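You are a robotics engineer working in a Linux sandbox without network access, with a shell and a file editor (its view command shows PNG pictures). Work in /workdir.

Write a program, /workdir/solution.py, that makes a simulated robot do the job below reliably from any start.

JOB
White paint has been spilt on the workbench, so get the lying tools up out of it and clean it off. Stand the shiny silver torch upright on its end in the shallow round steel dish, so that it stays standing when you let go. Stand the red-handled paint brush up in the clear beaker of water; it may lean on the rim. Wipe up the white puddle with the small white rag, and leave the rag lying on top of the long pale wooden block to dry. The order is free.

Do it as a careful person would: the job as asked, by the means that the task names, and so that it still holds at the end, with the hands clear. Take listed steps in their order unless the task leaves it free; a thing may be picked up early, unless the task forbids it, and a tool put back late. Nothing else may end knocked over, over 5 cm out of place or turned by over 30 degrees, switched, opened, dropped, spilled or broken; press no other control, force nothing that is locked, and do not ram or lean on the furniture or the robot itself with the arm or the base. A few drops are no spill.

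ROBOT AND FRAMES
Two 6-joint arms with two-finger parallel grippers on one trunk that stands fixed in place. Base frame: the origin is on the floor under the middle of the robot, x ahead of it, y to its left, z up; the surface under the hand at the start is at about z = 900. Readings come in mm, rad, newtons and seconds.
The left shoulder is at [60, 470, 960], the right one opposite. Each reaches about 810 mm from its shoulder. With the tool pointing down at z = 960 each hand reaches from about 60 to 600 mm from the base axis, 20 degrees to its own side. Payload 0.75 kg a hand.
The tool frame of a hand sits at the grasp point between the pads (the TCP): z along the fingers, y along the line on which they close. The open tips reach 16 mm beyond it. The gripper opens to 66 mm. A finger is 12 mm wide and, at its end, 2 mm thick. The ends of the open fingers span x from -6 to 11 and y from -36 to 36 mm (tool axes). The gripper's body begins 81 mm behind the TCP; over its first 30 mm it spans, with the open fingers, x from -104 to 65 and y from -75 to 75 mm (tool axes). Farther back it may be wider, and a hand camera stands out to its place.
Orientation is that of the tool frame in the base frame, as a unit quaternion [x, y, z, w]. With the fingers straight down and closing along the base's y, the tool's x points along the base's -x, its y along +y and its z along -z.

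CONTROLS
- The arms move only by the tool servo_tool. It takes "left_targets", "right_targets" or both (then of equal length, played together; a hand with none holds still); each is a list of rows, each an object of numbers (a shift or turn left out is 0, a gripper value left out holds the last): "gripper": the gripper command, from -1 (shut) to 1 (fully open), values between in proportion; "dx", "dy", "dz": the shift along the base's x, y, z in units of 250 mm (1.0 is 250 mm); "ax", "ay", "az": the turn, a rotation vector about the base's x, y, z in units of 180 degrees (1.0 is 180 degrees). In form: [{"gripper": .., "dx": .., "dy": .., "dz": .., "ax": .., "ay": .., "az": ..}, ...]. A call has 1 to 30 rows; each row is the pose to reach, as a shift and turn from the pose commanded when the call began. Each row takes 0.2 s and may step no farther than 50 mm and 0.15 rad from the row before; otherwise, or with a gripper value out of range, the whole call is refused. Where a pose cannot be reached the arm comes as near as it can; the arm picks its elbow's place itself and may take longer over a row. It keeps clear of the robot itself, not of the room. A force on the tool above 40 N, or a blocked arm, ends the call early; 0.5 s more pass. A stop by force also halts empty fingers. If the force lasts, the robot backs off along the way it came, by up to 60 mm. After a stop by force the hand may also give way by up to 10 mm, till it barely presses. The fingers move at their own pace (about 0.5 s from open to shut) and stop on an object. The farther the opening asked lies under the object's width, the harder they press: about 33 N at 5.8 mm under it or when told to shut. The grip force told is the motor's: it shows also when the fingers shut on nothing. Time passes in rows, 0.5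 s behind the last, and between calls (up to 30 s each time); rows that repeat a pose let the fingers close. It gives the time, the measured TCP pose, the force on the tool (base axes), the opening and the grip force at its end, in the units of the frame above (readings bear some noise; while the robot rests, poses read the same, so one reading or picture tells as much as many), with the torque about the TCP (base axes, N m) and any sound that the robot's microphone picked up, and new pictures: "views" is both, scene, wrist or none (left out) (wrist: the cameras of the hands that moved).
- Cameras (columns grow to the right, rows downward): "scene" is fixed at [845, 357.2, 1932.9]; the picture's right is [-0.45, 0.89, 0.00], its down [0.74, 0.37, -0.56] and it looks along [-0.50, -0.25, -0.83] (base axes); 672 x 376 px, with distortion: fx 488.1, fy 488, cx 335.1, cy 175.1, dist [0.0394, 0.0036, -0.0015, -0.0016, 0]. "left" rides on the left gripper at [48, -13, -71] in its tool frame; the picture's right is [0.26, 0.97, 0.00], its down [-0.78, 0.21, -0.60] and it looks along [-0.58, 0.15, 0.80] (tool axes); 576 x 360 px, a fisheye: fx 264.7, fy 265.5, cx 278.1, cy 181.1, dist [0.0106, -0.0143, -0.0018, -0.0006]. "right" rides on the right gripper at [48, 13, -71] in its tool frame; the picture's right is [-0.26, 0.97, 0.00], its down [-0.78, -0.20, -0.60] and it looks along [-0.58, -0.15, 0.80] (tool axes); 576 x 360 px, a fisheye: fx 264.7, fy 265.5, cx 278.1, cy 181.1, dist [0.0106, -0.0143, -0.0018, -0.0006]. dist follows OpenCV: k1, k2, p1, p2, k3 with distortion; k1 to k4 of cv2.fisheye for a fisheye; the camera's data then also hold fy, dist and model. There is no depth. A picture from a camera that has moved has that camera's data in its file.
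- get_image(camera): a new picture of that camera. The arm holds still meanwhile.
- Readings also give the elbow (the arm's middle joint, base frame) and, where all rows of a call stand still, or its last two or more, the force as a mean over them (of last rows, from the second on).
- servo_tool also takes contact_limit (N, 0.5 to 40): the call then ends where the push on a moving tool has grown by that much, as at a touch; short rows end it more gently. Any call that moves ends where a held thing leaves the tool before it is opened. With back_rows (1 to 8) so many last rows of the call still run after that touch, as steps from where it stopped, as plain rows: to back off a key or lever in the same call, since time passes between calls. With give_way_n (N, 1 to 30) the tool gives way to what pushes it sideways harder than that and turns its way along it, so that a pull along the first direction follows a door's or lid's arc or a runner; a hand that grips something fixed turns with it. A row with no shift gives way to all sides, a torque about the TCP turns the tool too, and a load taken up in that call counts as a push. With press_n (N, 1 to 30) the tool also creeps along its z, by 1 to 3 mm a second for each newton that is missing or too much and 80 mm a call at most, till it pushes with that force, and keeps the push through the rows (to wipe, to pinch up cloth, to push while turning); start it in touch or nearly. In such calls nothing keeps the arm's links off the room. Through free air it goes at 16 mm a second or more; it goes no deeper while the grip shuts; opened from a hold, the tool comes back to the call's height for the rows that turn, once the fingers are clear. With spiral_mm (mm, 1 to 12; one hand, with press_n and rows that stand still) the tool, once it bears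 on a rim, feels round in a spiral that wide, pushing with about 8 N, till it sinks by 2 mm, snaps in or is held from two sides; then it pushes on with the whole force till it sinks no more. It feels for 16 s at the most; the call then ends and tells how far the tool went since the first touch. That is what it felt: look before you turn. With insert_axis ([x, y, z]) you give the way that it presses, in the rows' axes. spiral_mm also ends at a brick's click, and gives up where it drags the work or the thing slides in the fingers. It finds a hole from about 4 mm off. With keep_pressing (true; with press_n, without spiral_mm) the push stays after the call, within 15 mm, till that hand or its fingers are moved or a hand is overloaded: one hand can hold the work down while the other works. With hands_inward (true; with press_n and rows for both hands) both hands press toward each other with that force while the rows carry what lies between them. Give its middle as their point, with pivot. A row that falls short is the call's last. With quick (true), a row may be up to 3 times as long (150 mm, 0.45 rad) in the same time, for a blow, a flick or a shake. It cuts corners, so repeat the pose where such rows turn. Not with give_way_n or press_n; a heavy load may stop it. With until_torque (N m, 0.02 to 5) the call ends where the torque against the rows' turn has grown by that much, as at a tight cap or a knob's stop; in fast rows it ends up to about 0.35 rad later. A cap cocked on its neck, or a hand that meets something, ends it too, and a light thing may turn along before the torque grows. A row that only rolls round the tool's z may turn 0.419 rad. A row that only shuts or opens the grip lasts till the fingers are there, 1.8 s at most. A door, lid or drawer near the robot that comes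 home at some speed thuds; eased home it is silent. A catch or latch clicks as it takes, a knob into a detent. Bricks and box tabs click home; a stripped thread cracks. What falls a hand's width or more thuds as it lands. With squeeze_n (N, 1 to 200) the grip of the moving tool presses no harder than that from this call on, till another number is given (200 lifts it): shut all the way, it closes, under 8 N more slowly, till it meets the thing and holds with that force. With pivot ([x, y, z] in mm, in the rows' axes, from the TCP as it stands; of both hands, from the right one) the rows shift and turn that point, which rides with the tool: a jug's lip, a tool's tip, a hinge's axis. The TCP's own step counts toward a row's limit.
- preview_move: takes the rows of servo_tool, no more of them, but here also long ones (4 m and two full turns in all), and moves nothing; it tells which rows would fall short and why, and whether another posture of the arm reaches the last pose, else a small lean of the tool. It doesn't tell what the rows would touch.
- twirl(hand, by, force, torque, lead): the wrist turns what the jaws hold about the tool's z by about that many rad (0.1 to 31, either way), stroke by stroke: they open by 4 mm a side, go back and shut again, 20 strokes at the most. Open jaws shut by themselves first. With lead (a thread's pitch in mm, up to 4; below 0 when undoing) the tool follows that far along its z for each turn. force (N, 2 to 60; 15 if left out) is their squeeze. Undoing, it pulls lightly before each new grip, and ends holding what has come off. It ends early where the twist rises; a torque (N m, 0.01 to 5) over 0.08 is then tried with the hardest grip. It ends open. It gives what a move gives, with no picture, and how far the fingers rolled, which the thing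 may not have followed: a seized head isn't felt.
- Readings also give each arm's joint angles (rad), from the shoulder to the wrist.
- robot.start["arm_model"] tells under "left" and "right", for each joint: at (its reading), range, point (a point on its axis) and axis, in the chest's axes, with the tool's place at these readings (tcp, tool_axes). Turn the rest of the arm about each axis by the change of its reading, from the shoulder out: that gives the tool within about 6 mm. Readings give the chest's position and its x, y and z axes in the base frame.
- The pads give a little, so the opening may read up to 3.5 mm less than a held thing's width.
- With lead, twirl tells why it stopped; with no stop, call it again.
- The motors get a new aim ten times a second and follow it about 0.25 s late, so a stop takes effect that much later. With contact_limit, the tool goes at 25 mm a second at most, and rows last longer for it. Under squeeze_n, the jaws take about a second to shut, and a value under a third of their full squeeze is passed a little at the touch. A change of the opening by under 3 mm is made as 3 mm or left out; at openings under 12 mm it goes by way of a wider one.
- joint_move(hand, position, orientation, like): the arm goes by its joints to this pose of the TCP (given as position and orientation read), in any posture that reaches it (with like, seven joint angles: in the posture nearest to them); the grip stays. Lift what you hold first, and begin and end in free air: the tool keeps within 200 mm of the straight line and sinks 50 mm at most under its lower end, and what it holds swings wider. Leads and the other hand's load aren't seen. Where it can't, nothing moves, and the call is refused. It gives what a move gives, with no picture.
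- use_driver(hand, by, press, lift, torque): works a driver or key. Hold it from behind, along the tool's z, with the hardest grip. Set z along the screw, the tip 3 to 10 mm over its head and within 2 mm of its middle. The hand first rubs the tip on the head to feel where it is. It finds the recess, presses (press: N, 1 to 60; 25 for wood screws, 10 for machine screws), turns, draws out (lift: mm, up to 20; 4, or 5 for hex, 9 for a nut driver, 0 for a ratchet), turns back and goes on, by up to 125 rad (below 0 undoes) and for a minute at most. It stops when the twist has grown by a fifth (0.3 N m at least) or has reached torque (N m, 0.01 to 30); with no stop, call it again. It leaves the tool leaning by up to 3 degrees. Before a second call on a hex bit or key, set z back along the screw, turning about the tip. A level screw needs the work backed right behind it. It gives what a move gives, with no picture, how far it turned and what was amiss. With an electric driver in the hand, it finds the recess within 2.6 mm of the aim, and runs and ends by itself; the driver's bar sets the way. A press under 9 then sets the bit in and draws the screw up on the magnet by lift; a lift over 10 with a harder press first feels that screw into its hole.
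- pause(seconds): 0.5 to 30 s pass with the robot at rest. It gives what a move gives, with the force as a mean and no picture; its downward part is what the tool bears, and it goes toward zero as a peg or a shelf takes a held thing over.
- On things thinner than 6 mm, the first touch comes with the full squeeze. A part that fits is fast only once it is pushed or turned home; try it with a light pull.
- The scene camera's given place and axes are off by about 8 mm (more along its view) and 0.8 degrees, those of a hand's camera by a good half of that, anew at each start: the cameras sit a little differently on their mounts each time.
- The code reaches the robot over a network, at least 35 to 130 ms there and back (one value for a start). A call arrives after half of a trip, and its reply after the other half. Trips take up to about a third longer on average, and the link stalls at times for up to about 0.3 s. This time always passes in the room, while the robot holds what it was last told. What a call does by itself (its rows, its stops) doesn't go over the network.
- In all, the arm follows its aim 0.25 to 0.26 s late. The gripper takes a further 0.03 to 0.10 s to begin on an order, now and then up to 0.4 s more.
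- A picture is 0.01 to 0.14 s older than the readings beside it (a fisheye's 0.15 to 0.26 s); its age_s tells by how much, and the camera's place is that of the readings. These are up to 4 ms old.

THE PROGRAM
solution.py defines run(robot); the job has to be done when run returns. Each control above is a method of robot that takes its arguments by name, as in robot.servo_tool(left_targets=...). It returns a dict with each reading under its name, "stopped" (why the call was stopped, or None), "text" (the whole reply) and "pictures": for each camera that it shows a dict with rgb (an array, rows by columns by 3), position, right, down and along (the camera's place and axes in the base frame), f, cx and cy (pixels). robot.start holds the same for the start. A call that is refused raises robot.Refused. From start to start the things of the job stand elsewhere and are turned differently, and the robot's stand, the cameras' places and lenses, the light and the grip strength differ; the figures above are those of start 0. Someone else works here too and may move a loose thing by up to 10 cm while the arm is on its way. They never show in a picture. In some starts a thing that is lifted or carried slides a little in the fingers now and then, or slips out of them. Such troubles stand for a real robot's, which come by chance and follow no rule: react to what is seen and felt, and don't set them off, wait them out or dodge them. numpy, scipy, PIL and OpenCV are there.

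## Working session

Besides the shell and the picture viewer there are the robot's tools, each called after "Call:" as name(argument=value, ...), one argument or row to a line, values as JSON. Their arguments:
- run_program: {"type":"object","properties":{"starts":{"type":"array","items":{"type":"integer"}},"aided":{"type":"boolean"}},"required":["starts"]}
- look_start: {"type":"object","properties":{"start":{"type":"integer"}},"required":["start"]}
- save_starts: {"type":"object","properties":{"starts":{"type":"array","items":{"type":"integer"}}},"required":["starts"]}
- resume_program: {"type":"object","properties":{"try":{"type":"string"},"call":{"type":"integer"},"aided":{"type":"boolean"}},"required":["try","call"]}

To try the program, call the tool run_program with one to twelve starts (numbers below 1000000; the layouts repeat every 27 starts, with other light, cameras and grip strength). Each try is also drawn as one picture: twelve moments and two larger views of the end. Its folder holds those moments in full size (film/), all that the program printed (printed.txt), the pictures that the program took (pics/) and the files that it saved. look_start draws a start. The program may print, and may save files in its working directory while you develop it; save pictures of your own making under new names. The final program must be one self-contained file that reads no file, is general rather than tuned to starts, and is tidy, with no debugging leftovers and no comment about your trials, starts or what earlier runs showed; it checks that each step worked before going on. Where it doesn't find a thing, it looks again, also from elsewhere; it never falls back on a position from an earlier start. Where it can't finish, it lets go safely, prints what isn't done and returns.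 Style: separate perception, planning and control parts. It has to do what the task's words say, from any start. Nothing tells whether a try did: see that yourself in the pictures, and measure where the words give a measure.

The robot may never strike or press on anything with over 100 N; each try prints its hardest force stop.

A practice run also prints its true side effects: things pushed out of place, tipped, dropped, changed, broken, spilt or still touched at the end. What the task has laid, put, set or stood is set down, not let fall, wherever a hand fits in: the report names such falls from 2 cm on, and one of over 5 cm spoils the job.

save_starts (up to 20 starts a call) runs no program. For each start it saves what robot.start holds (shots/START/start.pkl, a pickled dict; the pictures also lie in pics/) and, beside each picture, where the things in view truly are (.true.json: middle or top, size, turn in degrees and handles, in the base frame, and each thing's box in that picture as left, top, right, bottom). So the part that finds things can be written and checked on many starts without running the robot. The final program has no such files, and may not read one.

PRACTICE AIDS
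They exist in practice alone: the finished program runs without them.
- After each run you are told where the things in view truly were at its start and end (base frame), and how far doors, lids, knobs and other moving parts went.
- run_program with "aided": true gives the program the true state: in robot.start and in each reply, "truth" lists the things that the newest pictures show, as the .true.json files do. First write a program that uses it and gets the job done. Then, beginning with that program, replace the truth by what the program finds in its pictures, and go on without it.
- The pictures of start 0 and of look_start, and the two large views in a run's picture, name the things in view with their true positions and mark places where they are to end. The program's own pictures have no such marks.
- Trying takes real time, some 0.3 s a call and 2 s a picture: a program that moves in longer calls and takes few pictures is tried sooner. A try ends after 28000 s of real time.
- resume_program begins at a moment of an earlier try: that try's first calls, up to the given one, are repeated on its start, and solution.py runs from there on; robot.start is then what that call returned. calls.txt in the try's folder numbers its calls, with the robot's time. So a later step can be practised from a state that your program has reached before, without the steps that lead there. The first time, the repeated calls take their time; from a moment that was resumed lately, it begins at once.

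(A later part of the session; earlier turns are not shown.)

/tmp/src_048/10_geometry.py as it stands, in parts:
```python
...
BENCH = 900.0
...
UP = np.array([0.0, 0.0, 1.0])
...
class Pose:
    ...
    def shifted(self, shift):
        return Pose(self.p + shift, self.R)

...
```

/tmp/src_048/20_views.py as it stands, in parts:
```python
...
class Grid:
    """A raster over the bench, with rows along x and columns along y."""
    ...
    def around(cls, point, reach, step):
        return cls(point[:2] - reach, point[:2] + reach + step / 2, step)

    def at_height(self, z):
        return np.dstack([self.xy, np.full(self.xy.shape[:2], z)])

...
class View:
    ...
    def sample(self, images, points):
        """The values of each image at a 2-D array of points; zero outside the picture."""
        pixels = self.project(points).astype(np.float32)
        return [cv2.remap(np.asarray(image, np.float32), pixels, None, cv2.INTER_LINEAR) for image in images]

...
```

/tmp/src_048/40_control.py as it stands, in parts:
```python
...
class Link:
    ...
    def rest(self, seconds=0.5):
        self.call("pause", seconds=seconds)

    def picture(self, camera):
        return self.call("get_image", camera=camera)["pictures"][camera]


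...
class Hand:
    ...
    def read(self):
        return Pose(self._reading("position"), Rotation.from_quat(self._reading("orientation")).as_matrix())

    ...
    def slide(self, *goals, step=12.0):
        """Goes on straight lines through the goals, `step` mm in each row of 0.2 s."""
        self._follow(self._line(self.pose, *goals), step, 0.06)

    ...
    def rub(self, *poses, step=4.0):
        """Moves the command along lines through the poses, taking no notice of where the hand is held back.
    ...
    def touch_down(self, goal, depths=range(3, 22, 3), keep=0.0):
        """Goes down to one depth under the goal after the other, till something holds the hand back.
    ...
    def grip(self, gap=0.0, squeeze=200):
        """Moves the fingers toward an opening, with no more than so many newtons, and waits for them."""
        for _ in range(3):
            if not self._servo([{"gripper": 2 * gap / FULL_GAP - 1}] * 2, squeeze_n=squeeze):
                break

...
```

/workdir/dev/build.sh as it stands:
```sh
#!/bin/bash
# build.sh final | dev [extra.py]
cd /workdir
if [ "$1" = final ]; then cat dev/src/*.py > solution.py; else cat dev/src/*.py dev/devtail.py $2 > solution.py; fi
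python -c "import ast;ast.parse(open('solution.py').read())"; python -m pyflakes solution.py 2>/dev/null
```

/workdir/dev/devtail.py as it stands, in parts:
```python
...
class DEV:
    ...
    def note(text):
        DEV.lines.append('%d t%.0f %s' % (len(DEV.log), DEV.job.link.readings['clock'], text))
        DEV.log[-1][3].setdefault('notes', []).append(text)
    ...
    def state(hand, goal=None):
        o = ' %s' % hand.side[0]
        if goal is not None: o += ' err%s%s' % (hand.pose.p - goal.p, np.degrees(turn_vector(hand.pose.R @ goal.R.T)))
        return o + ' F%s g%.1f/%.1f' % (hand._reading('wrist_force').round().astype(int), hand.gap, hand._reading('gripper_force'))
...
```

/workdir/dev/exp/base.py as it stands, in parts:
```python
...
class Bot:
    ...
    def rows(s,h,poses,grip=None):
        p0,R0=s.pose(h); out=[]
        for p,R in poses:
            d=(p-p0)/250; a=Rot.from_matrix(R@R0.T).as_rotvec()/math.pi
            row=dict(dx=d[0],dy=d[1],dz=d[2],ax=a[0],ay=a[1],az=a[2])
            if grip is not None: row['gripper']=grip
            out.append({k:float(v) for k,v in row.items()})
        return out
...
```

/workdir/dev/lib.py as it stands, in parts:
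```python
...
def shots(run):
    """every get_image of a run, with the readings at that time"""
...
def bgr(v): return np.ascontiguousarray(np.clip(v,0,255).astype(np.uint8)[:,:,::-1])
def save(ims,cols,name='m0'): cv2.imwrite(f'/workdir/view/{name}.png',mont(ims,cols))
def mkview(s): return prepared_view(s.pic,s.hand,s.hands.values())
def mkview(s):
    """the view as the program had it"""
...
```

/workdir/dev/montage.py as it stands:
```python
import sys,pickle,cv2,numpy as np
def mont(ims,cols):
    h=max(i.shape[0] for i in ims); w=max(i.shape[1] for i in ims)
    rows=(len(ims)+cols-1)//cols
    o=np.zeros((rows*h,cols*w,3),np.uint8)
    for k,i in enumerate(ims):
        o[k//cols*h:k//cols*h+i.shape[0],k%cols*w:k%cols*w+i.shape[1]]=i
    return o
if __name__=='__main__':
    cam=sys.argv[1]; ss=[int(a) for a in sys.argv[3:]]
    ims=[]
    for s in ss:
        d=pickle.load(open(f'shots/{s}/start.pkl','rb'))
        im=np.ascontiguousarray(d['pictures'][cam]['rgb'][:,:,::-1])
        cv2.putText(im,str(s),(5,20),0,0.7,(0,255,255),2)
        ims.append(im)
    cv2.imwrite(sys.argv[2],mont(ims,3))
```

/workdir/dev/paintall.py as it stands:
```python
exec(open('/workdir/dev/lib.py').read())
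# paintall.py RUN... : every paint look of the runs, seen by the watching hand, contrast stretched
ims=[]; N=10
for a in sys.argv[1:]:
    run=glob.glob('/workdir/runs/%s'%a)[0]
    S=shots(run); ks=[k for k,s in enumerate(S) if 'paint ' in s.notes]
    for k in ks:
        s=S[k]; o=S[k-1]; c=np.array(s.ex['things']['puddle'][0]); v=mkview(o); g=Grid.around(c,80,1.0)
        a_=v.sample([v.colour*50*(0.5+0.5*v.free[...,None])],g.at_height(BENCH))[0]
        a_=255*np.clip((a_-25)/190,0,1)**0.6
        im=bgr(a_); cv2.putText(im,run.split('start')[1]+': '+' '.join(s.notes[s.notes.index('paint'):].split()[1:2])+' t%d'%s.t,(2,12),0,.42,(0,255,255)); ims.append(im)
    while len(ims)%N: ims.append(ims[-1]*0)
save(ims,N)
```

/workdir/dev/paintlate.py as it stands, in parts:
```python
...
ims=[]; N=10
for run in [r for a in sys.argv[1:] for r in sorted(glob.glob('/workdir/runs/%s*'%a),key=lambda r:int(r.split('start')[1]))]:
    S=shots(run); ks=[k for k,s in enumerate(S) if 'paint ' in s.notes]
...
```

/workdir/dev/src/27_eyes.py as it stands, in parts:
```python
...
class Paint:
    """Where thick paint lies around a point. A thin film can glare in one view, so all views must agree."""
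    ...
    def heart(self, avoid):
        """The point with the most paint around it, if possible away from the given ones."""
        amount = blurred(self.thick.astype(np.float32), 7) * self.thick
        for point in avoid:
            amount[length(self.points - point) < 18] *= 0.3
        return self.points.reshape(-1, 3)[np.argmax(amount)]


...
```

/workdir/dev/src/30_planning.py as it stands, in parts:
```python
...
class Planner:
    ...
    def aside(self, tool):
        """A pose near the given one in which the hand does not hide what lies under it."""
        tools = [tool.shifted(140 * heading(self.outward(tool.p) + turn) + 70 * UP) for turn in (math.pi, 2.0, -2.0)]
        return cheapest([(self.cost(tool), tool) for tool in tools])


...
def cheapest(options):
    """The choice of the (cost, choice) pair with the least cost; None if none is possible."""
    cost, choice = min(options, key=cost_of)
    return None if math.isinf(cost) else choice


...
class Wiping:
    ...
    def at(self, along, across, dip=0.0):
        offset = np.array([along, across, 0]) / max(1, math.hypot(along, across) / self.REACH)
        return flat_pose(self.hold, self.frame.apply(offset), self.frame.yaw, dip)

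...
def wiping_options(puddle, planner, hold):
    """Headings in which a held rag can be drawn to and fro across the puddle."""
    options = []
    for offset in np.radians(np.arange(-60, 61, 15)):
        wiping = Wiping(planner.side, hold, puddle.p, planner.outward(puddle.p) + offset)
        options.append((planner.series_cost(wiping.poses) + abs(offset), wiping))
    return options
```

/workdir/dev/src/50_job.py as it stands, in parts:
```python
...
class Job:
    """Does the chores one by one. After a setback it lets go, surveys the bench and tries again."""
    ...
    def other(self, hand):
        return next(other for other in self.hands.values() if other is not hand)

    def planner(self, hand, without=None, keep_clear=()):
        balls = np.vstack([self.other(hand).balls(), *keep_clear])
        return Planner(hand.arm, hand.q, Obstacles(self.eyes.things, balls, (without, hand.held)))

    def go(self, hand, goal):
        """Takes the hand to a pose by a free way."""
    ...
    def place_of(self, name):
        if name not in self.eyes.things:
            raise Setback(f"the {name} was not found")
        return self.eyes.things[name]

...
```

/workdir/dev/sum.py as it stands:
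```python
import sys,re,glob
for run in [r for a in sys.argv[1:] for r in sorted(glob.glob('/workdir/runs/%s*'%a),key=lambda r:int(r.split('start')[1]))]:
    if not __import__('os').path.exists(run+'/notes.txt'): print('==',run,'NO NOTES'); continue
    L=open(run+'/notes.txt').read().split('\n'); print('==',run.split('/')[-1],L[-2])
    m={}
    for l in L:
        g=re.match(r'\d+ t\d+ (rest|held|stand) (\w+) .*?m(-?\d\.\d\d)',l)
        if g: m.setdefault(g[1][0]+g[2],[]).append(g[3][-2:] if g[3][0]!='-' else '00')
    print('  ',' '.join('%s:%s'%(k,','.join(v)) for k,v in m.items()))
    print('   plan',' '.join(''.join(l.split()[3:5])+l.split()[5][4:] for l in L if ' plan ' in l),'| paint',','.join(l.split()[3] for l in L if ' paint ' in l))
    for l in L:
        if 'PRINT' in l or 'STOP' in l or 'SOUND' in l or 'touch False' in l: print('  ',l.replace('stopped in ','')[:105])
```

Call:
run_program(
  starts=[80,65,79],
  aided=true,
)

```text
start 80: the program ran to its end; ended at 2205 s after 361 calls; force stops 0; side effects: rag is still touched; picture: runs/052_start80/film.png
truly, at the start (base frame, mm): torch middle [354.0, 159.0, 922.0], turned 107.0 degrees; steel parts dish middle [556.0, 53.0, 921.0], turned 176.0 degrees; paint brush middle [460.0, -375.0, 908.0], turned -152.0 degrees; water beaker middle [388.0, -209.0, 960.0], turned -86.0 degrees; white rag middle [495.0, 191.0, 903.0], its own corners [[442.0, 207.0, 903.0], [514.0, 143.0, 903.0], [547.0, 173.0, 903.0], [475.0, 237.0, 903.0]], 100% lying open; maple offcut middle [392.0, 454.0, 910.0], turned 87.0 degrees; old bridge plate middle [500.0, 450.0, 906.0], turned -90.0 degrees; sanding block middle [528.0, -589.0, 910.0], turned -42.0 degrees; dull control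 plate middle [590.0, 430.0, 901.0], turned -95.0 degrees; spare knob middle [622.0, -564.0, 912.0], turned -90.0 degrees; black meter plug middle [597.0, -720.0, 967.0], turned -86.0 degrees; guitar neck middle [104.0, -821.0, 992.0], turned -21.0 degrees; spare knob middle [654.0, -574.0, 912.0], turned -50.0 degrees; red meter plug middle [606.0, -738.0, 967.0], turned -86.0 degrees
truly, at the end (base frame, mm): torch middle [549.0, 53.0, 996.0], turned -78.0 degrees; steel parts dish middle [556.0, 53.0, 921.0], turned 176.0 degrees; paint brush middle [460.0, -375.0, 908.0], turned -152.0 degrees; water beaker middle [388.0, -209.0, 960.0], turned -86.0 degrees; white rag middle [326.0, 26.0, 1037.0], its own corners [[292.0, 55.0, 1024.0], [321.0, -11.0, 1033.0], [356.0, -8.0, 1032.0], [332.0, 60.0, 1022.0]], 56% lying open; maple offcut middle [392.0, 454.0, 910.0], turned 87.0 degrees; pliers middle [572.0, -170.0, 908.0], turned -98.0 degrees; cleaner start key middle [713.0, 55.0, 940.0], slid to -0.0 (shut 0.0, open 2.0); cross screwdriver middle [680.0, -170.0, 915.0], turned -84.0 degrees
truly, parts that move: cleaner start key slides from 0 (shut) to 2 (open) mm: -0 at the start, -0 to -0 on the way, -0 at the end; cleaner lid turns from 0 (shut) to 105 (open) degrees: -0 at the start, -0 to -0 on the way, -0 at the end; buffing wheel turns from 0 (shut) to 360 (open) degrees: 0 at the start, 0 to 0 on the way, 0 at the end; kitchen scale tare button slides from 0 (shut) to 2 (open) mm: -0 at the start, -0 to -0 on the way, -0 at the end; inner neck holder bar turns from 0 (shut) to 110 (open) degrees: -0 at the start, -0 to -0 on the way, -0 at the end; buffer power key slides from 0 (shut) to 2 (open) mm: -0 at the start, -0 to -0 on the way, -0 at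 the end

start 65: the program ran to its end; ended at 2433 s after 474 calls; force stops 0; side effects: rag is still touched; picture: runs/052_start65/film.png
truly, at the start (base frame, mm): torch middle [402.0, 181.0, 922.0], turned 118.0 degrees; steel parts dish middle [670.0, 91.0, 921.0], turned 165.0 degrees; paint brush middle [415.0, -264.0, 908.0], turned -56.0 degrees; water beaker middle [536.0, -94.0, 960.0], turned 88.0 degrees; white rag middle [595.0, 241.0, 903.0], its own corners [[542.0, 257.0, 903.0], [614.0, 193.0, 903.0], [647.0, 223.0, 903.0], [575.0, 287.0, 903.0]], 100% lying open; maple offcut middle [505.0, 466.0, 910.0], turned 92.0 degrees; guitar neck middle [204.0, -771.0, 992.0], turned -21.0 degrees; inner neck holder bar middle [259.0, -807.0, 1020.0], turned to -0.0 degrees (shut 0.0, open 110.0); outer neck holder bar middle [95.0, -746.0, 980.0], turned to 0.6 degrees (shut 0.0, open 110.0); old bridge plate middle [600.0, 500.0, 906.0], turned -90.0 degrees; G guitar string middle [282.0, -815.0, 933.0]; B guitar string middle [300.0, -821.0, 941.0]; high E guitar string middle [324.0, -824.0, 944.0]; sanding block middle [628.0, -539.0, 910.0], turned -42.0 degrees; D guitar string middle [277.0, -820.0, 930.0]; A guitar string middle [282.0, -833.0, 932.0]
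truly, at the end (base frame, mm): torch middle [671.0, 91.0, 996.0], turned -157.0 degrees; steel parts dish middle [670.0, 91.0, 921.0], turned 165.0 degrees; paint brush middle [415.0, -264.0, 908.0], turned -56.0 degrees; water beaker middle [536.0, -94.0, 960.0], turned 88.0 degrees; white rag middle [422.0, 73.0, 1038.0], its own corners [[386.0, 90.0, 1022.0], [420.0, 40.0, 1033.0], [452.0, 39.0, 1041.0], [423.0, 109.0, 1021.0]], 53% lying open; maple offcut middle [505.0, 466.0, 910.0], turned 92.0 degrees; pliers middle [672.0, -120.0, 908.0], turned -98.0 degrees; cleaner start key middle [813.0, 105.0, 940.0], slid to -0.0 (shut 0.0, open 2.0); cross screwdriver middle [780.0, -120.0, 915.0], turned -84.0 degrees
truly, parts that move: inner neck holder bar turns from 0 (shut) to 110 (open) degrees: -0 at the start, -0 to -0 on the way, -0 at the end; outer neck holder bar turns from 0 (shut) to 110 (open) degrees: 0.6 at the start, 0.6 to 0.6 on the way, 0.6 at the end; cleaner start key slides from 0 (shut) to 2 (open) mm: -0 at the start, -0 to -0 on the way, -0 at the end; cleaner lid turns from 0 (shut) to 105 (open) degrees: -0 at the start, -0 to -0 on the way, -0 at the end; buffing wheel turns from 0 (shut) to 360 (open) degrees: 0 at the start, 0 to 0 on the way, 0 at the end; buffer power key slides from 0 (shut) to 2 (open) mm: -0 at the start, -0 to -0 on the way, -0 at the end; sixth tuning peg turns from 0 (shut) to 360 (open) degrees: 0 at the start, 0 to 0 on the way, 0 at the end
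Setback: the torch has moved.
Setback: the torch slipped in the fingers.

start 79: the program ran to its end; ended at 2228 s after 346 calls; force stops 0; side effects: rag is still touched; picture: runs/052_start79/film.png
truly, at the start (base frame, mm): torch middle [386.0, 137.0, 922.0], turned -104.0 degrees; steel parts dish middle [540.0, 80.0, 921.0], turned -90.0 degrees; paint brush middle [409.0, -293.0, 908.0], turned 108.0 degrees; water beaker middle [518.0, -88.0, 960.0], turned 171.0 degrees; white rag middle [545.0, 241.0, 903.0], its own corners [[492.0, 257.0, 903.0], [564.0, 193.0, 903.0], [597.0, 223.0, 903.0], [525.0, 287.0, 903.0]], 100% lying open; maple offcut middle [323.0, 502.0, 910.0], turned 90.0 degrees; guitar neck middle [154.0, -771.0, 992.0], turned -21.0 degrees; inner neck holder bar middle [209.0, -807.0, 1020.0], turned to -0.0 degrees (shut 0.0, open 110.0); sanding block middle [578.0, -539.0, 910.0], turned -42.0 degrees; sixth tuning peg middle [-14.0, -662.0, 975.0], turned to 0.0 degrees (shut 0.0, open 360.0); high E guitar string middle [274.0, -824.0, 944.0]; B guitar string middle [250.0, -821.0, 941.0]; outer neck holder bar middle [45.0, -746.0, 980.0], turned to 0.6 degrees (shut 0.0, open 110.0); G guitar string middle [232.0, -815.0, 933.0]; D guitar string middle [227.0, -820.0, 930.0]; A guitar string middle [232.0, -833.0, 932.0]
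truly, at the end (base frame, mm): torch middle [537.0, 80.0, 996.0], turned -5.0 degrees; steel parts dish middle [540.0, 80.0, 921.0], turned -90.0 degrees; paint brush middle [409.0, -293.0, 908.0], turned 108.0 degrees; water beaker middle [518.0, -88.0, 960.0], turned 171.0 degrees; white rag middle [375.0, 72.0, 1044.0], its own corners [[335.0, 87.0, 1029.0], [381.0, 34.0, 1041.0], [413.0, 50.0, 1038.0], [367.0, 110.0, 1033.0]], 60% lying open; maple offcut middle [323.0, 502.0, 910.0], turned 90.0 degrees; pliers middle [622.0, -120.0, 908.0], turned -98.0 degrees; cleaner start key middle [763.0, 105.0, 940.0], slid to -0.0 (shut 0.0, open 2.0); cross screwdriver middle [730.0, -120.0, 915.0], turned -84.0 degrees
truly, parts that move: inner neck holder bar turns from 0 (shut) to 110 (open) degrees: -0 at the start, -0 to -0 on the way, -0 at the end; sixth tuning peg turns from 0 (shut) to 360 (open) degrees: 0 at the start, 0 to 0 on the way, 0 at the end; outer neck holder bar turns from 0 (shut) to 110 (open) degrees: 0.6 at the start, 0.6 to 0.6 on the way, 0.6 at the end; fifth tuning peg turns from 0 (shut) to 360 (open) degrees: 0 at the start, 0 to 0 on the way, 0 at the end; cleaner start key slides from 0 (shut) to 2 (open) mm: -0 at the start, -0 to -0 on the way, -0 at the end; cleaner lid turns from 0 (shut) to 105 (open) degrees: -0 at the start, -0 to -0 on the way, -0 at the end; buffing wheel turns from 0 (shut) to 360 (open) degrees: 0 at the start, 0 to 0 on the way, 0 at the end; kitchen scale tare button slides from 0 (shut) to 2 (open) mm: -0 at the start, -0 to -0 on the way, -0 at the end
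```

```bash
cd /workdir; python dev/sum.py 052 | grep -E "^==|paint" | sed 's/.*| paint/   paint/' | cut -c1-200; python dev/paintall.py 052_start80 052_start65 052_start79
```

```text
== 052_start65 475 t2433 END cpu 66 mem 414
   paint 4442,2347,1174,796,691,639,556,536,547,526,533,556,558,554,513,486,394,414,371
== 052_start79 347 t2228 END cpu 33 mem 315
   paint 4270,3103,1454,1080,896,772,441,340,304,252,225,171,335,333,310,414,358,392,371
== 052_start80 362 t2204 END cpu 32 mem 319
   paint 4565,5474,2740,1935,1544,1274,1033,1082,846,824,796,619,688,677,810,945,1046,974,1084
```

View /workdir/view/m0.png

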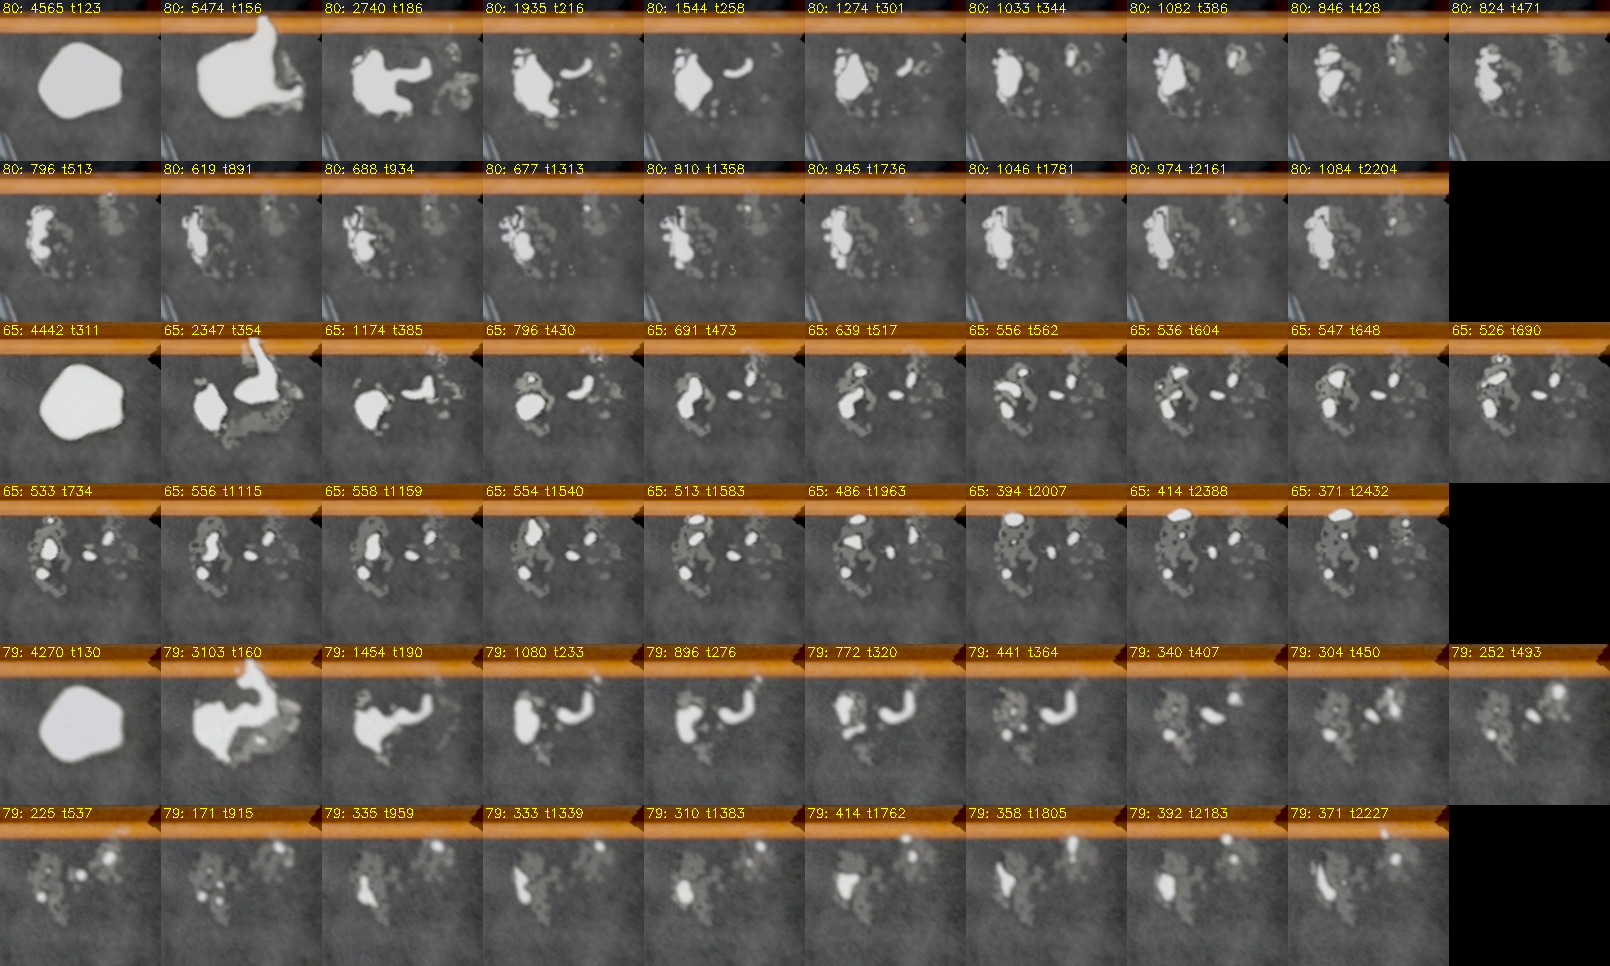

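```bash
cd /workdir; for s in 79 80; do grep -E " paint | touch |grip 0.0|grip 12" runs/052_start$s/notes.txt | sed -n '4,200p' | cut -c1-110; echo; done
```

```text
78 t120 grip 12.0 z900.0 l F[0 3 8] g11.4/2.4
85 t130 paint 4270 at[363 -50] l F[ 1 -2  5] g8.4/3.2
92 t140 touch True l err[-1.1 -0.4  0. ][ 0.1 -0.   0. ] F[ 1  3 -8] g8.4/2.8
99 t153 touch True l err[1.5 0.3 0.4][ 0.3 -0.   0.2] F[-4 10 -4] g8.4/3.3
105 t161 paint 3103 at[366 -76] l F[ 10 -16   2] g8.4/3.4
111 t169 touch True l err[-0.3 -0.4  0.6][-0.4  0.6  0.3] F[ 1  0 -7] g8.4/2.8
118 t182 touch True l err[ 2.   1.3 -0.6][-0.3 -0.2  0.4] F[ 0  2 -8] g8.1/3.5
124 t190 paint 1454 at[366 -80] l F[ 1 -4  2] g8.1/3.3
129 t198 touch True l err[-0.9 -1.   1.6][-0.1 -0.1 -0.5] F[-1  5 -8] g8.4/3.0
135 t233 paint 1080 at[362 -88] l F[ 10 -16   4] g8.4/3.2
140 t240 touch True l err[ 0.2 -2.7  4.4][-0.1 -0.4 -0. ] F[-8 21 -4] g8.4/3.4
146 t276 paint 896 at[362 -88] l F[  8 -15   4] g8.4/3.4
152 t284 touch True l err[-0.6 -1.2  1.7][-0.5 -0.1 -0. ] F[-2  6 -9] g8.4/2.9
158 t320 paint 772 at[348 -92] l F[  9 -10   1] g8.4/3.0
164 t329 touch True l err[-0.5  0.2  0.3][-0.2 -0.1 -0.4] F[-5 13 -4] g8.4/3.3
170 t365 paint 441 at[354 -38] l F[  9 -16   3] g8.4/3.1
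175 t372 touch True l err[ 0.9  0.2 -1.1][-0.5 -0.   0.2] F[  5 -10  -7] g8.1/3.6
181 t407 paint 340 at[356 -46] l F[ 10 -15   1] g8.1/3.6
186 t415 touch True l err[-0.3  0.1 -0.8][-0.   0.1 -0.2] F[ 2 -4 -9] g8.1/3.0
192 t450 paint 304 at[347 -28] l F[ 10 -14   0] g8.1/3.4
197 t458 touch True l err[-1.4  0.2 -1.3][-0.   0.5  0.1] F[ 1  0 -8] g8.1/2.6
203 t493 paint 252 at[332 -22] l F[ 10 -16   2] g8.1/3.2
209 t502 touch True l err[ 0.9  0.8 -1.6][-0.3 -0.1  0.1] F[ 0  2 -8] g8.4/3.5
215 t537 paint 225 at[336 -23] l F[ 2 -5  3] g8.1/3.0
219 t544 touch True l err[-0.2 -0.1 -0.3][-0.2  0.   0. ] F[-2  6 -4] g8.1/2.8
236 t915 paint 171 at[375 -88] l F[ 2 -4  0] g8.1/3.4
242 t924 touch True l err[-1.7 -0.5  4.5][-0.2  0.1 -0.4] F[-1  4 -3] g8.1/3.2
248 t959 paint 335 at[372 -88] l F[  9 -16   3] g8.1/3.1
253 t967 touch True l err[1.3 0.8 0.1][-0.3 -0.4  0.1] F[-5 14 -5] g8.4/2.9
270 t1339 paint 333 at[366 -92] l F[ 10 -16   3] g8.1/3.1
276 t1348 touch True l err[ 0.8  2.8 -0.6][ 0.1 -0.4 -0.1] F[ 1 -5  2] g8.4/3.1
282 t1383 paint 310 at[371 -91] l F[ 10 -16   4] g8.1/3.3
287 t1391 touch True l err[ 1.6  0.8 -0.5][ 0.1 -0.2  0.1] F[-4 11 -4] g8.4/3.1
304 t1763 paint 414 at[363 -89] l F[  8 -15   4] g8.1/3.1
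308 t1769 touch True l err[ 1.3  0.3 -0.1][ 0.2 -0.2 -0.1] F[-2  5 -1] g8.1/3.4
314 t1805 paint 358 at[360 -91] l F[ 10 -16   4] g8.1/3.0
318 t1812 touch True l err[0.4 0.  2.4][ 0.1 -0.2 -0.1] F[-7 18 -6] g8.1/3.2
335 t2184 paint 392 at[366 -91] l F[  9 -16   3] g8.1/3.2
341 t2192 touch True l err[1.  0.2 3.1][-0.4 -0.2 -0.1] F[ 2 -5 -4] g8.1/3.1
347 t2228 paint 371 at[366 -94] l F[ 10 -16   4] g8.1/3.1

80 t115 grip 12.0 z900.1 l F[ 3  2 12] g12.2/2.2
87 t123 paint 4565 at[ 316 -101] l F[-7 12 -6] g8.6/2.5
93 t132 touch True l err[0.5 0.9 1.1][-0.2  0.2  0.2] F[-3  8 -5] g8.6/2.8
100 t148 touch True l err[-1.8  0.3  1.2][0.2 0.3 0.1] F[-6  9 -5] g8.6/2.4
106 t156 paint 5474 at[ 313 -106] l F[  7 -14   2] g8.6/2.6
112 t165 touch True l err[-0.9  1.6 -1.3][0.1 0.3 0.5] F[ 0  1 -8] g8.6/1.7
121 t179 touch True l err[-0.9  2.9 -1.1][0.2 0.1 0.3] F[ 4 -4 -6] g8.6/2.9
127 t187 paint 2740 at[ 321 -128] l F[-3  4 -3] g8.6/2.4
133 t195 touch True l err[2.  2.4 1.9][0.  0.1 0.1] F[ 3 -8 -6] g8.6/2.7
141 t208 touch True l err[ 0.8  2.2 -0.6][ 0.1 -0.2  0.2] F[ 1 -1 -9] g8.6/2.4
147 t217 paint 1935 at[ 322 -133] l F[  6 -11   2] g8.6/2.4
151 t223 touch True l err[-1.2 -0.7  3. ][0.2 0.3 0.1] F[-7 15 -4] g8.6/2.8
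157 t258 paint 1544 at[ 319 -134] l F[  7 -15   4] g8.6/2.5
162 t266 touch True l err[ 1.1 -1.5  1.1][-0.5 -0.3 -0.1] F[-2  8 -8] g8.6/3.0
168 t301 paint 1274 at[ 313 -137] l F[  9 -15   4] g8.6/3.1
173 t308 touch True l err[ 0.9 -1.  -0.3][-0.1 -0.5  0. ] F[ 0  3 -2] g8.6/2.6
179 t344 paint 1033 at[ 310 -140] l F[  8 -15   3] g8.6/2.2
183 t350 touch True l err[ 0.1 -0.   2. ][ 0.1 -0.3 -0. ] F[-7 20 -4] g8.6/2.7
189 t386 paint 1082 at[ 310 -139] l F[  8 -13   3] g8.6/2.6
194 t393 touch True l err[ 1.5 -0.3  2.3][-0.2 -0.3  0.2] F[-4 10 -7] g8.6/2.2
200 t428 paint 846 at[ 315 -140] l F[  8 -16   4] g8.6/2.9
206 t436 touch True l err[-1.2 -0.3 -0.9][ 0.2  0.3 -0.1] F[ 4 -8 -3] g8.6/2.5
212 t472 paint 824 at[ 316 -145] l F[  8 -14   4] g8.6/2.8
216 t478 touch True l err[1.3 0.2 1.4][ 0.2 -0.2 -0.2] F[-6 18 -3] g8.6/3.1
222 t513 paint 796 at[ 304 -143] l F[  8 -16   4] g8.6/2.8
227 t520 touch True l err[-1.9 -0.2 -0. ][-0.4  0.  -0.1] F[-4 12 -5] g8.6/2.8
244 t891 paint 619 at[ 313 -146] l F[  9 -15   4] g8.6/2.7
250 t899 touch True l err[0.8 0.4 1.2][-0.1 -0.5  0.2] F[ 4 -6 -2] g8.6/2.7
256 t935 paint 688 at[ 318 -143] l F[  9 -15   3] g8.6/2.5
262 t942 touch True l err[ 0.9 -6.3 19. ][-1.4 -0.2 -0.3] F[-1  0 -9] g8.6/2.7
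279 t1314 paint 677 at[ 318 -145] l F[  7 -15   3] g8.6/2.9
286 t1323 touch True l err[0.2 0.  0.2][-0.3 -0.3  0.2] F[-5 12 -5] g8.6/2.9
292 t1359 paint 810 at[ 318 -146] l F[  9 -14   4] g8.6/3.1
297 t1366 touch True l err[-0.3 -0.  -1.5][-0.1  0.3 -0.1] F[-4  9 -7] g8.6/3.1
314 t1737 paint 945 at[ 310 -149] l F[  9 -15   3] g8.6/3.1
321 t1746 touch True l err[-1.6  0.3 -1.2][-0.2  0.5 -0. ] F[ 0 -1 -3] g8.6/2.9
327 t1782 paint 1046 at[ 313 -149] l F[  8 -15   4] g8.6/2.8
334 t1791 touch True l err[-1.9  3.7 -0.2][ 0.3 -0.2 -0.2] F[ 0 -1 -6] g8.6/3.3
351 t2162 paint 974 at[ 315 -151] l F[  8 -15   4] g8.6/3.2
356 t2169 touch True l err[0.3 0.1 2. ][ 0.  -0.5 -0.1] F[ 0  0 -2] g8.6/2.6
362 t2204 paint 1084 at[ 313 -149] l F[  9 -16   3] g8.6/2.8
```

```bash
cd /workdir; cat dev/exp/replay.py; ls dev/exp; sed -n '228,240p' runs/052_start79/calls.txt | cut -c1-150; for f in dev/exp/w*.py; do echo "--- $f"; tail -32 $f | cut -c1-170; done | head -150
```

```text
class Replay:
    def __init__(self, robot, run, n):
        self.robot, self.log, self.n, self.i = robot, pickle.load(open('/workdir/runs/%s/log.pkl' % run, 'rb'))[:n + 1], n, 0
        self.start, self.Refused = self.log[0][2], robot.Refused
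    def __getattr__(self, name):
        def call(**k):
            if self.i >= self.n: return getattr(self.robot, name)(**k)
            self.i += 1
            assert self.log[self.i][0] == name, (self.i, name, self.log[self.i][0])
            return self.log[self.i][2]
        return call
_run2 = run
def run(robot): _run2(Replay(robot, *REPLAY))
base.py
detour.py
e1.py
e2.py
e3.py
e4.py
e5.py
e6.py
e7.py
e8.py
e9.py
f1.py
hang.py
longsoak.py
mk.sh
replay.py
short.py
topple.py
w1.py
w2.py
w3.py
w4.py
x1.py
x2.py
x3.py
y1.py
y2.py
y3.py
228 849.3 s pause
229 879.9 s pause
230 910.5 s pause
231 911.9 s servo_tool
232 914.2 s servo_tool
233 915.3 s pause
234 915.4 s get_image
235 915.6 s get_image
236 918.3 s servo_tool
237 919.5 s servo_tool
238 920.2 s servo_tool
239 921.0 s servo_tool
240 922.8 s servo_tool
--- dev/exp/w1.py
        c = g.xy[white].mean(axis=0) if white.any() else None
        print(tag, 't', job.link.readings['clock'], 'white', white.sum() / 4, 'film', film.sum() / 4, c, hand.gap, hand.squeeze)
        cv2.imwrite('o%02d_%s.png' % (len(pics), tag), np.clip(o * 55, 0, 255).astype(np.uint8)[..., ::-1]); pics.append(tag)
        return c
    yaw = bearing(P0.R[:, 2]); u, w = heading(yaw), heading(yaw + math.pi / 2)
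    z = P0.p[2] - 70
    def at(c, a, b, h=0):
        p = np.array([c[0], c[1], z + h]) + u * a + w * b - P0.R[:, 2] * (16, 16, 0)
        return Pose(p, P0.R)
    def away():
        hand.slide(hand.pose.shifted(50 * UP), step=20); hand.slide(at((358, -48), -120, 40, 110), step=30)
    def strokes(c, pts, step=4):
        hand.slide(at(c, *pts[0], 40), step=30); hand.settle(at(c, *pts[0], 40))
        t = hand.touch_down(at(c, *pts[0]), 6); zz = hand.pose.p[2] - z; last = hand.pose
        print('touch', t, zz)
        for a, b in pts[1:]:
            hand.rub(last, at(c, a, b, zz - 2), step=step); last = at(c, a, b, zz - 2)
    try:
        away(); c = look('base')
        strokes(c, [(0, -50), (0, 50), (0, -50), (15, -50), (15, 50), (-15, 50), (-15, -50), (0, -50), (0, 50)]); away(); c = look('more') 
        strokes(c, [(0, -50), (0, 50), (0, -50), (15, -50), (15, 50), (-15, 50), (-15, -50), (0, -50), (0, 50)]); away(); c = look('more2')
        clean = (420, 20)
        hand.slide(at(clean, 0, 0, 50), step=30)
        job.link.call('servo_tool', left_targets=[{'gripper': -1}] * 5, squeeze_n=200); print(hand.gap, hand.squeeze)
        job.link.call('servo_tool', left_targets=[{'gripper': -1}] * 5); print(hand.gap, hand.squeeze)
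        job.link.rest(10); print(hand.gap, hand.squeeze)
        away(); look('squeezed')
        hand.slide(at(clean, 0, 0, 30), step=30); hand.slide(at(clean, 0, 0, -12), step=3); print(hand._reading('wrist_force'), hand.gap, hand.squeeze); job.link.rest(10)
        away(); look('pressed')
        hand.grip(11)
        strokes(c, [(0, -50), (0, 50), (0, -50), (15, -50), (15, 50), (-15, 50), (-15, -50), (0, -50), (0, 50)]); away(); c = look('after')
    except Exception: print(traceback.format_exc())
--- dev/exp/w2.py
        c = g.xy[white].mean(axis=0) if white.any() else None
        print(tag, 't', job.link.readings['clock'], 'white', white.sum() / 4, 'film', film.sum() / 4, c, hand.gap, hand.squeeze)
        cv2.imwrite('o%02d_%s.png' % (len(pics), tag), np.clip(o * 55, 0, 255).astype(np.uint8)[..., ::-1]); pics.append(tag)
        return c
    yaw = bearing(P0.R[:, 2]); u, w = heading(yaw), heading(yaw + math.pi / 2)
    z = P0.p[2] - 70
    def at(c, a, b, h=0):
        p = np.array([c[0], c[1], z + h]) + u * a + w * b - P0.R[:, 2] * (16, 16, 0)
        return Pose(p, P0.R)
    def away():
        hand.slide(hand.pose.shifted(50 * UP), step=20); hand.slide(at((358, -48), -120, 40, 110), step=30)
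    def strokes(c, pts, step=4):
        hand.slide(at(c, *pts[0], 40), step=30); hand.settle(at(c, *pts[0], 40))
        t = hand.touch_down(at(c, *pts[0]), 6); zz = hand.pose.p[2] - z; last = hand.pose
        print('touch', t, zz)
        for a, b in pts[1:]:
            hand.rub(last, at(c, a, b, zz - 2), step=step); last = at(c, a, b, zz - 2)
    def pinch(along):
        job.link.rest(2.0); job.link.picture('left'); job.link.picture('scene')
        th = DEV.truth['rag']; cs = np.array(th['own_corners']); ax = cs[1] + cs[2] - cs[0] - cs[3]; ax /= length(ax)
        if ax @ u < 0: ax = -ax
        p = np.array(th['centre']) + ax * along; print('rag', th['centre'], cs, p)
        hand.slide(at(p, 0, 0, 40), step=30); hand.settle(at(p, 0, 0, 40)); print(hand.touch_down(at(p, 0, 0), 6))
        hand.grip(10.5); job.link.rest(1); hand.slide(hand.pose.shifted(40 * UP)); print(hand.gap, hand.squeeze); job.link.picture('left'); job.link.picture('right')
    def lay():
        hand.slide(at((400, 30), 0, 0, 50), step=30); hand.slide(at((400, 30), 0, 0, 2), step=6); hand.grip(66); hand.slide(hand.pose.shifted(60 * UP))
    try:
        away(); c = look('base')
        for along in (34, -34):
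            lay(); pinch(along)
            strokes(c, [(0, -30), (0, 30), (0, -30), (12, -30), (12, 30), (-12, 30), (-12, -30), (0, 0)]); job.link.picture('left'); job.link.picture('right'); job.link.r
    except Exception: print(traceback.format_exc())
--- dev/exp/w3.py

def run(robot):
    old = pickle.load(open('/workdir/runs/018_start4/log.pkl', 'rb'))
    job = Job(robot); hand, other = job.hands['left'], job.hands['right']
    ex = old[130][3]
    for s in SIDES: job.hands[s].arm.unknowns = ex['unknowns'][s]
    job.link.rest()
    try:
        if hand.gap < 20: hand.slide(hand.pose.shifted(np.array([0, 150, 60])), step=30)
        y = -135 if hand.gap < 20 else -115
        P = Pose((368, y, 990), pointing(math.pi / 2, 1.13))
        job.go(other, P); other.settle(P)
        for z in (945, 932):
            other.settle(Pose((368, y, z), P.R)); job.link.rest(); job.link.picture('right'); print(other.pose.p, other._reading('wrist_force'))
    except Exception: print(traceback.format_exc())
--- dev/exp/w4.py
        c = g.xy[white].mean(axis=0) if white.any() else None
        print(tag, 't', job.link.readings['clock'], 'white', white.sum() / 4, 'film', film.sum() / 4, c, hand.gap, hand.squeeze)
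        cv2.imwrite('o%02d_%s.png' % (len(pics), tag), np.clip(o * 55, 0, 255).astype(np.uint8)[..., ::-1]); pics.append(tag)
        return c
    yaw = bearing(P0.R[:, 2]); u, w = heading(yaw), heading(yaw + math.pi / 2)
    z = P0.p[2] - 70
    def at(c, a, b, h=0):
        p = np.array([c[0], c[1], z + h]) + u * a + w * b - P0.R[:, 2] * (16, 16, 0)
        return Pose(p, P0.R)
    def away():
        hand.slide(hand.pose.shifted(50 * UP), step=20); hand.slide(at((358, -48), -120, 40, 110), step=30)
    def strokes(c, pts, step=4):
        hand.slide(at(c, *pts[0], 40), step=30); hand.settle(at(c, *pts[0], 40))
        t = hand.touch_down(at(c, *pts[0]), 6); zz = hand.pose.p[2] - z; last = hand.pose
        print('touch', t, zz)
        for a, b in pts[1:]:
            hand.rub(last, at(c, a, b, zz - 2), step=step); last = at(c, a, b, zz - 2)
    def pinch(along):
        job.link.rest(2.0); job.link.picture('left'); job.link.picture('scene')
        th = DEV.truth['rag']; cs = np.array(th['own_corners']); ax = cs[1] + cs[2] - cs[0] - cs[3]; ax /= length(ax)
        if ax @ u < 0: ax = -ax
        p = np.array(th['centre']) + ax * along; print('rag', th['centre'], cs, p)
        hand.slide(at(p, 0, 0, 40), step=30); hand.settle(at(p, 0, 0, 40)); print(hand.touch_down(at(p, 0, 0), 6))
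        hand.grip(10.5); job.link.rest(1); hand.slide(hand.pose.shifted(40 * UP)); print(hand.gap, hand.squeeze); job.link.picture('left'); job.link.picture('right')
    def lay(c, a):
        hand.slide(at(c, a, 0, 50), step=30); hand.settle(at(c, a, 0, 40)); hand.touch_down(at(c, a, 0), 3); hand.grip(40); hand.slide(hand.pose.shifted(40 * UP)); hand.g
        look('laid'); job.link.rest(30); look('laid30')
    try:
        away(); c = look('base')
        for a in (30, 0):
            lay(c, a); pinch(0); away(); c = look('lifted')
    except Exception: print(traceback.format_exc())
```

```bash
cd /workdir; cat > dev/exp/wringbase.py <<'E'

REPLAY = ('052_start79', 235)
WIPING_ROUNDS = 10
_wipe = Job.wipe
def long_wipe(self, hand):
    _wipe(self, hand)
    puddle, cameras = self.place_of("puddle"), (self.other(hand).side, "scene")
    wiping = cheapest(wiping_options(puddle, self.planner(hand), hand.hold))
    self.go(hand, wiping.aside)
    paint = Paint(self.eyes.look(*cameras), puddle.p)
    pose = wiping.dab(paint.heart(avoid=[]), 0)
    self.go(hand, pose.shifted(40 * UP))
    hand.touch_down(pose, keep=1)
    for _ in range(12): self.link.rest(30)
    hand.slide(hand.pose.shifted(45 * UP))
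    self.go(hand, wiping.aside)
    paint = Paint(self.eyes.look(*cameras), puddle.p)
    def look(tag):
        self.go(hand, wiping.aside.shifted((0, 90, 0)))
        p = Paint(self.eyes.look(*cameras), puddle.p); DEV.note('TAG ' + tag); return p
    experiment(self, hand, wiping, paint, look)
    1 / 0
Job.wipe = long_wipe
E
cat > dev/exp/wring1.py <<'E'

def experiment(self, hand, wiping, paint, look):
    def dab(p, k, s=20):
        pose = wiping.dab(p.heart([]), k); self.go(hand, pose.shifted(40 * UP)); hand.touch_down(pose, keep=0); self.link.rest(s); hand.slide(hand.pose.shifted(45 * UP))
    C = wiping.at(0, 0).shifted((15, 85, 0))
    self.go(hand, C.shifted(30 * UP)); hand.grip(squeeze=200); self.link.rest(10); DEV.note('hard' + DEV.state(hand)); self.link.picture('left')
    p = look('squeezed')
    hand.grip(12); hand.grip(squeeze=2)
    dab(p, 1); p = look('dab1')
    C = C.shifted((0, 0, 0))
    self.go(hand, C.shifted(30 * UP)); hand.touch_down(C); a = hand.pose; hand.rub(a, a.shifted(-11 * UP), step=2); self.link.rest(8); DEV.note('press' + DEV.state(hand, C)); self.link.picture('left')
    hand.slide(C.shifted(45 * UP))
    p = look('pressed')
    dab(p, 2); p = look('dab2')
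E
dev/build.sh dev "dev/exp/wringbase.py dev/exp/wring1.py dev/exp/replay.py"; cat > dev/painttag.py <<'E'
exec(open('/workdir/dev/lib.py').read())
# painttag.py RUN from : paint looks from a call on, both cameras, wide crop
ims=[]; run=glob.glob('/workdir/runs/%s*'%sys.argv[1])[0]; S=shots(run); rows=[[],[]]
for k,s in enumerate(S):
    if 'paint ' in s.notes and s.i>=int(sys.argv[2]):
        c=np.array(s.ex['things']['puddle'][0])+(10,35,0)
        for row,o in zip(rows,(S[k-1],s)):
            v=mkview(o); g=Grid.around(c,120,1.0)
            a_=v.sample([v.colour*50*(0.5+0.5*v.free[...,None])],g.at_height(BENCH))[0]
            im=bgr(255*np.clip((a_-25)/190,0,1)**0.6); cv2.putText(im,' '.join(s.notes[s.notes.index('paint'):].split()[1:2])+' t%d '%s.t+(s.notes.split('TAG ')[1].split()[0] if 'TAG' in s.notes else ''),(2,12),0,.42,(0,255,255)); row.append(im)
ims=rows[0]+(rows[1] if len(sys.argv)>3 else [])
save(ims,min(7,len(rows[0])))
E
```

```text
(no output)
```

Call:
resume_program(
  try="052_start79",
  call=235,
  aided=true,
)

```text
start 79: the program ran to its end; ended at 1059 s after 47 calls; force stops 0; side effects: rag is still touched; picture: runs/053_start79/film.png
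truly, at the start (base frame, mm): torch middle [386.0, 137.0, 922.0], turned -104.0 degrees; steel parts dish middle [540.0, 80.0, 921.0], turned -90.0 degrees; paint brush middle [409.0, -293.0, 908.0], turned 108.0 degrees; water beaker middle [518.0, -88.0, 960.0], turned 171.0 degrees; white rag middle [545.0, 241.0, 903.0], its own corners [[492.0, 257.0, 903.0], [564.0, 193.0, 903.0], [597.0, 223.0, 903.0], [525.0, 287.0, 903.0]], 100% lying open; maple offcut middle [323.0, 502.0, 910.0], turned 90.0 degrees; guitar neck middle [154.0, -771.0, 992.0], turned -21.0 degrees; inner neck holder bar middle [209.0, -807.0, 1020.0], turned to -0.0 degrees (shut 0.0, open 110.0); sanding block middle [578.0, -539.0, 910.0], turned -42.0 degrees; sixth tuning peg middle [-14.0, -662.0, 975.0], turned to 0.0 degrees (shut 0.0, open 360.0); high E guitar string middle [274.0, -824.0, 944.0]; B guitar string middle [250.0, -821.0, 941.0]; outer neck holder bar middle [45.0, -746.0, 980.0], turned to 0.6 degrees (shut 0.0, open 110.0); G guitar string middle [232.0, -815.0, 933.0]; D guitar string middle [227.0, -820.0, 930.0]; A guitar string middle [232.0, -833.0, 932.0]
truly, at the end (base frame, mm): torch middle [537.0, 80.0, 996.0], turned -5.0 degrees; steel parts dish middle [540.0, 80.0, 921.0], turned -90.0 degrees; paint brush middle [409.0, -293.0, 908.0], turned 108.0 degrees; water beaker middle [518.0, -88.0, 960.0], turned 171.0 degrees; white rag middle [373.0, 161.0, 1048.0], its own corners [[334.0, 175.0, 1032.0], [378.0, 124.0, 1046.0], [410.0, 141.0, 1040.0], [366.0, 198.0, 1038.0]], 54% lying open; maple offcut middle [323.0, 502.0, 910.0], turned 90.0 degrees; pliers middle [622.0, -120.0, 908.0], turned -98.0 degrees; cleaner start key middle [763.0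, 105.0, 940.0], slid to -0.0 (shut 0.0, open 2.0); old bridge plate middle [550.0, 500.0, 906.0], turned -90.0 degrees; dull control plate middle [640.0, 480.0, 901.0], turned -95.0 degrees
truly, parts that move: inner neck holder bar turns from 0 (shut) to 110 (open) degrees: -0 at the start, -0 to -0 on the way, -0 at the end; sixth tuning peg turns from 0 (shut) to 360 (open) degrees: 0 at the start, 0 to 0 on the way, 0 at the end; outer neck holder bar turns from 0 (shut) to 110 (open) degrees: 0.6 at the start, 0.6 to 0.6 on the way, 0.6 at the end; fifth tuning peg turns from 0 (shut) to 360 (open) degrees: 0 at the start, 0 to 0 on the way, 0 at the end; cleaner start key slides from 0 (shut) to 2 (open) mm: -0 at the start, -0 to -0 on the way, -0 at the end; cleaner lid turns from 0 (shut) to 105 (open) degrees: -0 at the start, -0 to -0 on the way, -0 at the end; buffing wheel turns from 0 (shut) to 360 (open) degrees: 0 at the start, 0 to 0 on the way, 0 at the end; kitchen scale tare button slides from 0 (shut) to 2 (open) mm: -0 at the start, -0 to -0 on the way, -0 at the end
```

```bash
cd /workdir; tail -22 runs/053_start79/notes.txt | cut -c1-120; python dev/painttag.py 053 230 both
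```

```text
203 t493 paint 252 at[332 -22] l F[ 10 -16   2] g8.1/3.2
209 t502 touch True l err[ 0.9  0.8 -1.6][-0.3 -0.1  0.1] F[ 0  2 -8] g8.4/3.5
215 t537 paint 225 at[336 -23] l F[ 2 -5  3] g8.1/3.0
219 t544 touch True l err[-0.2 -0.1 -0.3][-0.2  0.   0. ] F[-2  6 -4] g8.1/2.8
236 t915 paint 171 at[375 -88] l F[ 2 -4  0] g8.1/3.4
238 t949 grip 0 z940.2 l F[ 1 -3  6] g5.7/23.4
239 t959 hard l F[-1  1  4] g5.7/24.1
244 t963 paint 166 at[326 -14] l F[ 10 -13   2] g5.7/24.2
244 t963 TAG squeezed
245 t964 grip 12 z1032.4 l F[ 6 -6 -2] g12.0/0.0
246 t966 grip 0 z1032.5 l F[  8 -10   2] g6.3/15.9
251 t974 touch True l err[-0.7  1.  -1.3][-0.1 -0.   0.5] F[ 1  2 -8] g6.3/16.3
257 t1000 paint 122 at[374 -86] l F[ 11 -12   2] g6.3/15.5
257 t1000 TAG dab1
263 t1008 touch True l err[-0.1  1.5 -0.1][ 0.3 -0.  -0.3] F[ 0 -2 -9] g6.3/16.0
265 t1018 press l err[ 0.1  1.7 -0.5][-0.7 -0.9 -0.1] F[-3  3 15] g6.3/15.6
271 t1023 paint 117 at[375 -86] l F[ 10 -12   1] g6.3/16.1
271 t1023 TAG pressed
277 t1032 touch True l err[-1.8 -0.3  3.9][-0.5 -0.  -0.2] F[-3  4 -7] g6.3/15.9
283 t1059 paint 216 at[374 -89] l F[ 11 -13   4] g6.3/16.0
283 t1059 TAG dab2
283 t1059 END cpu 32 mem 343
```

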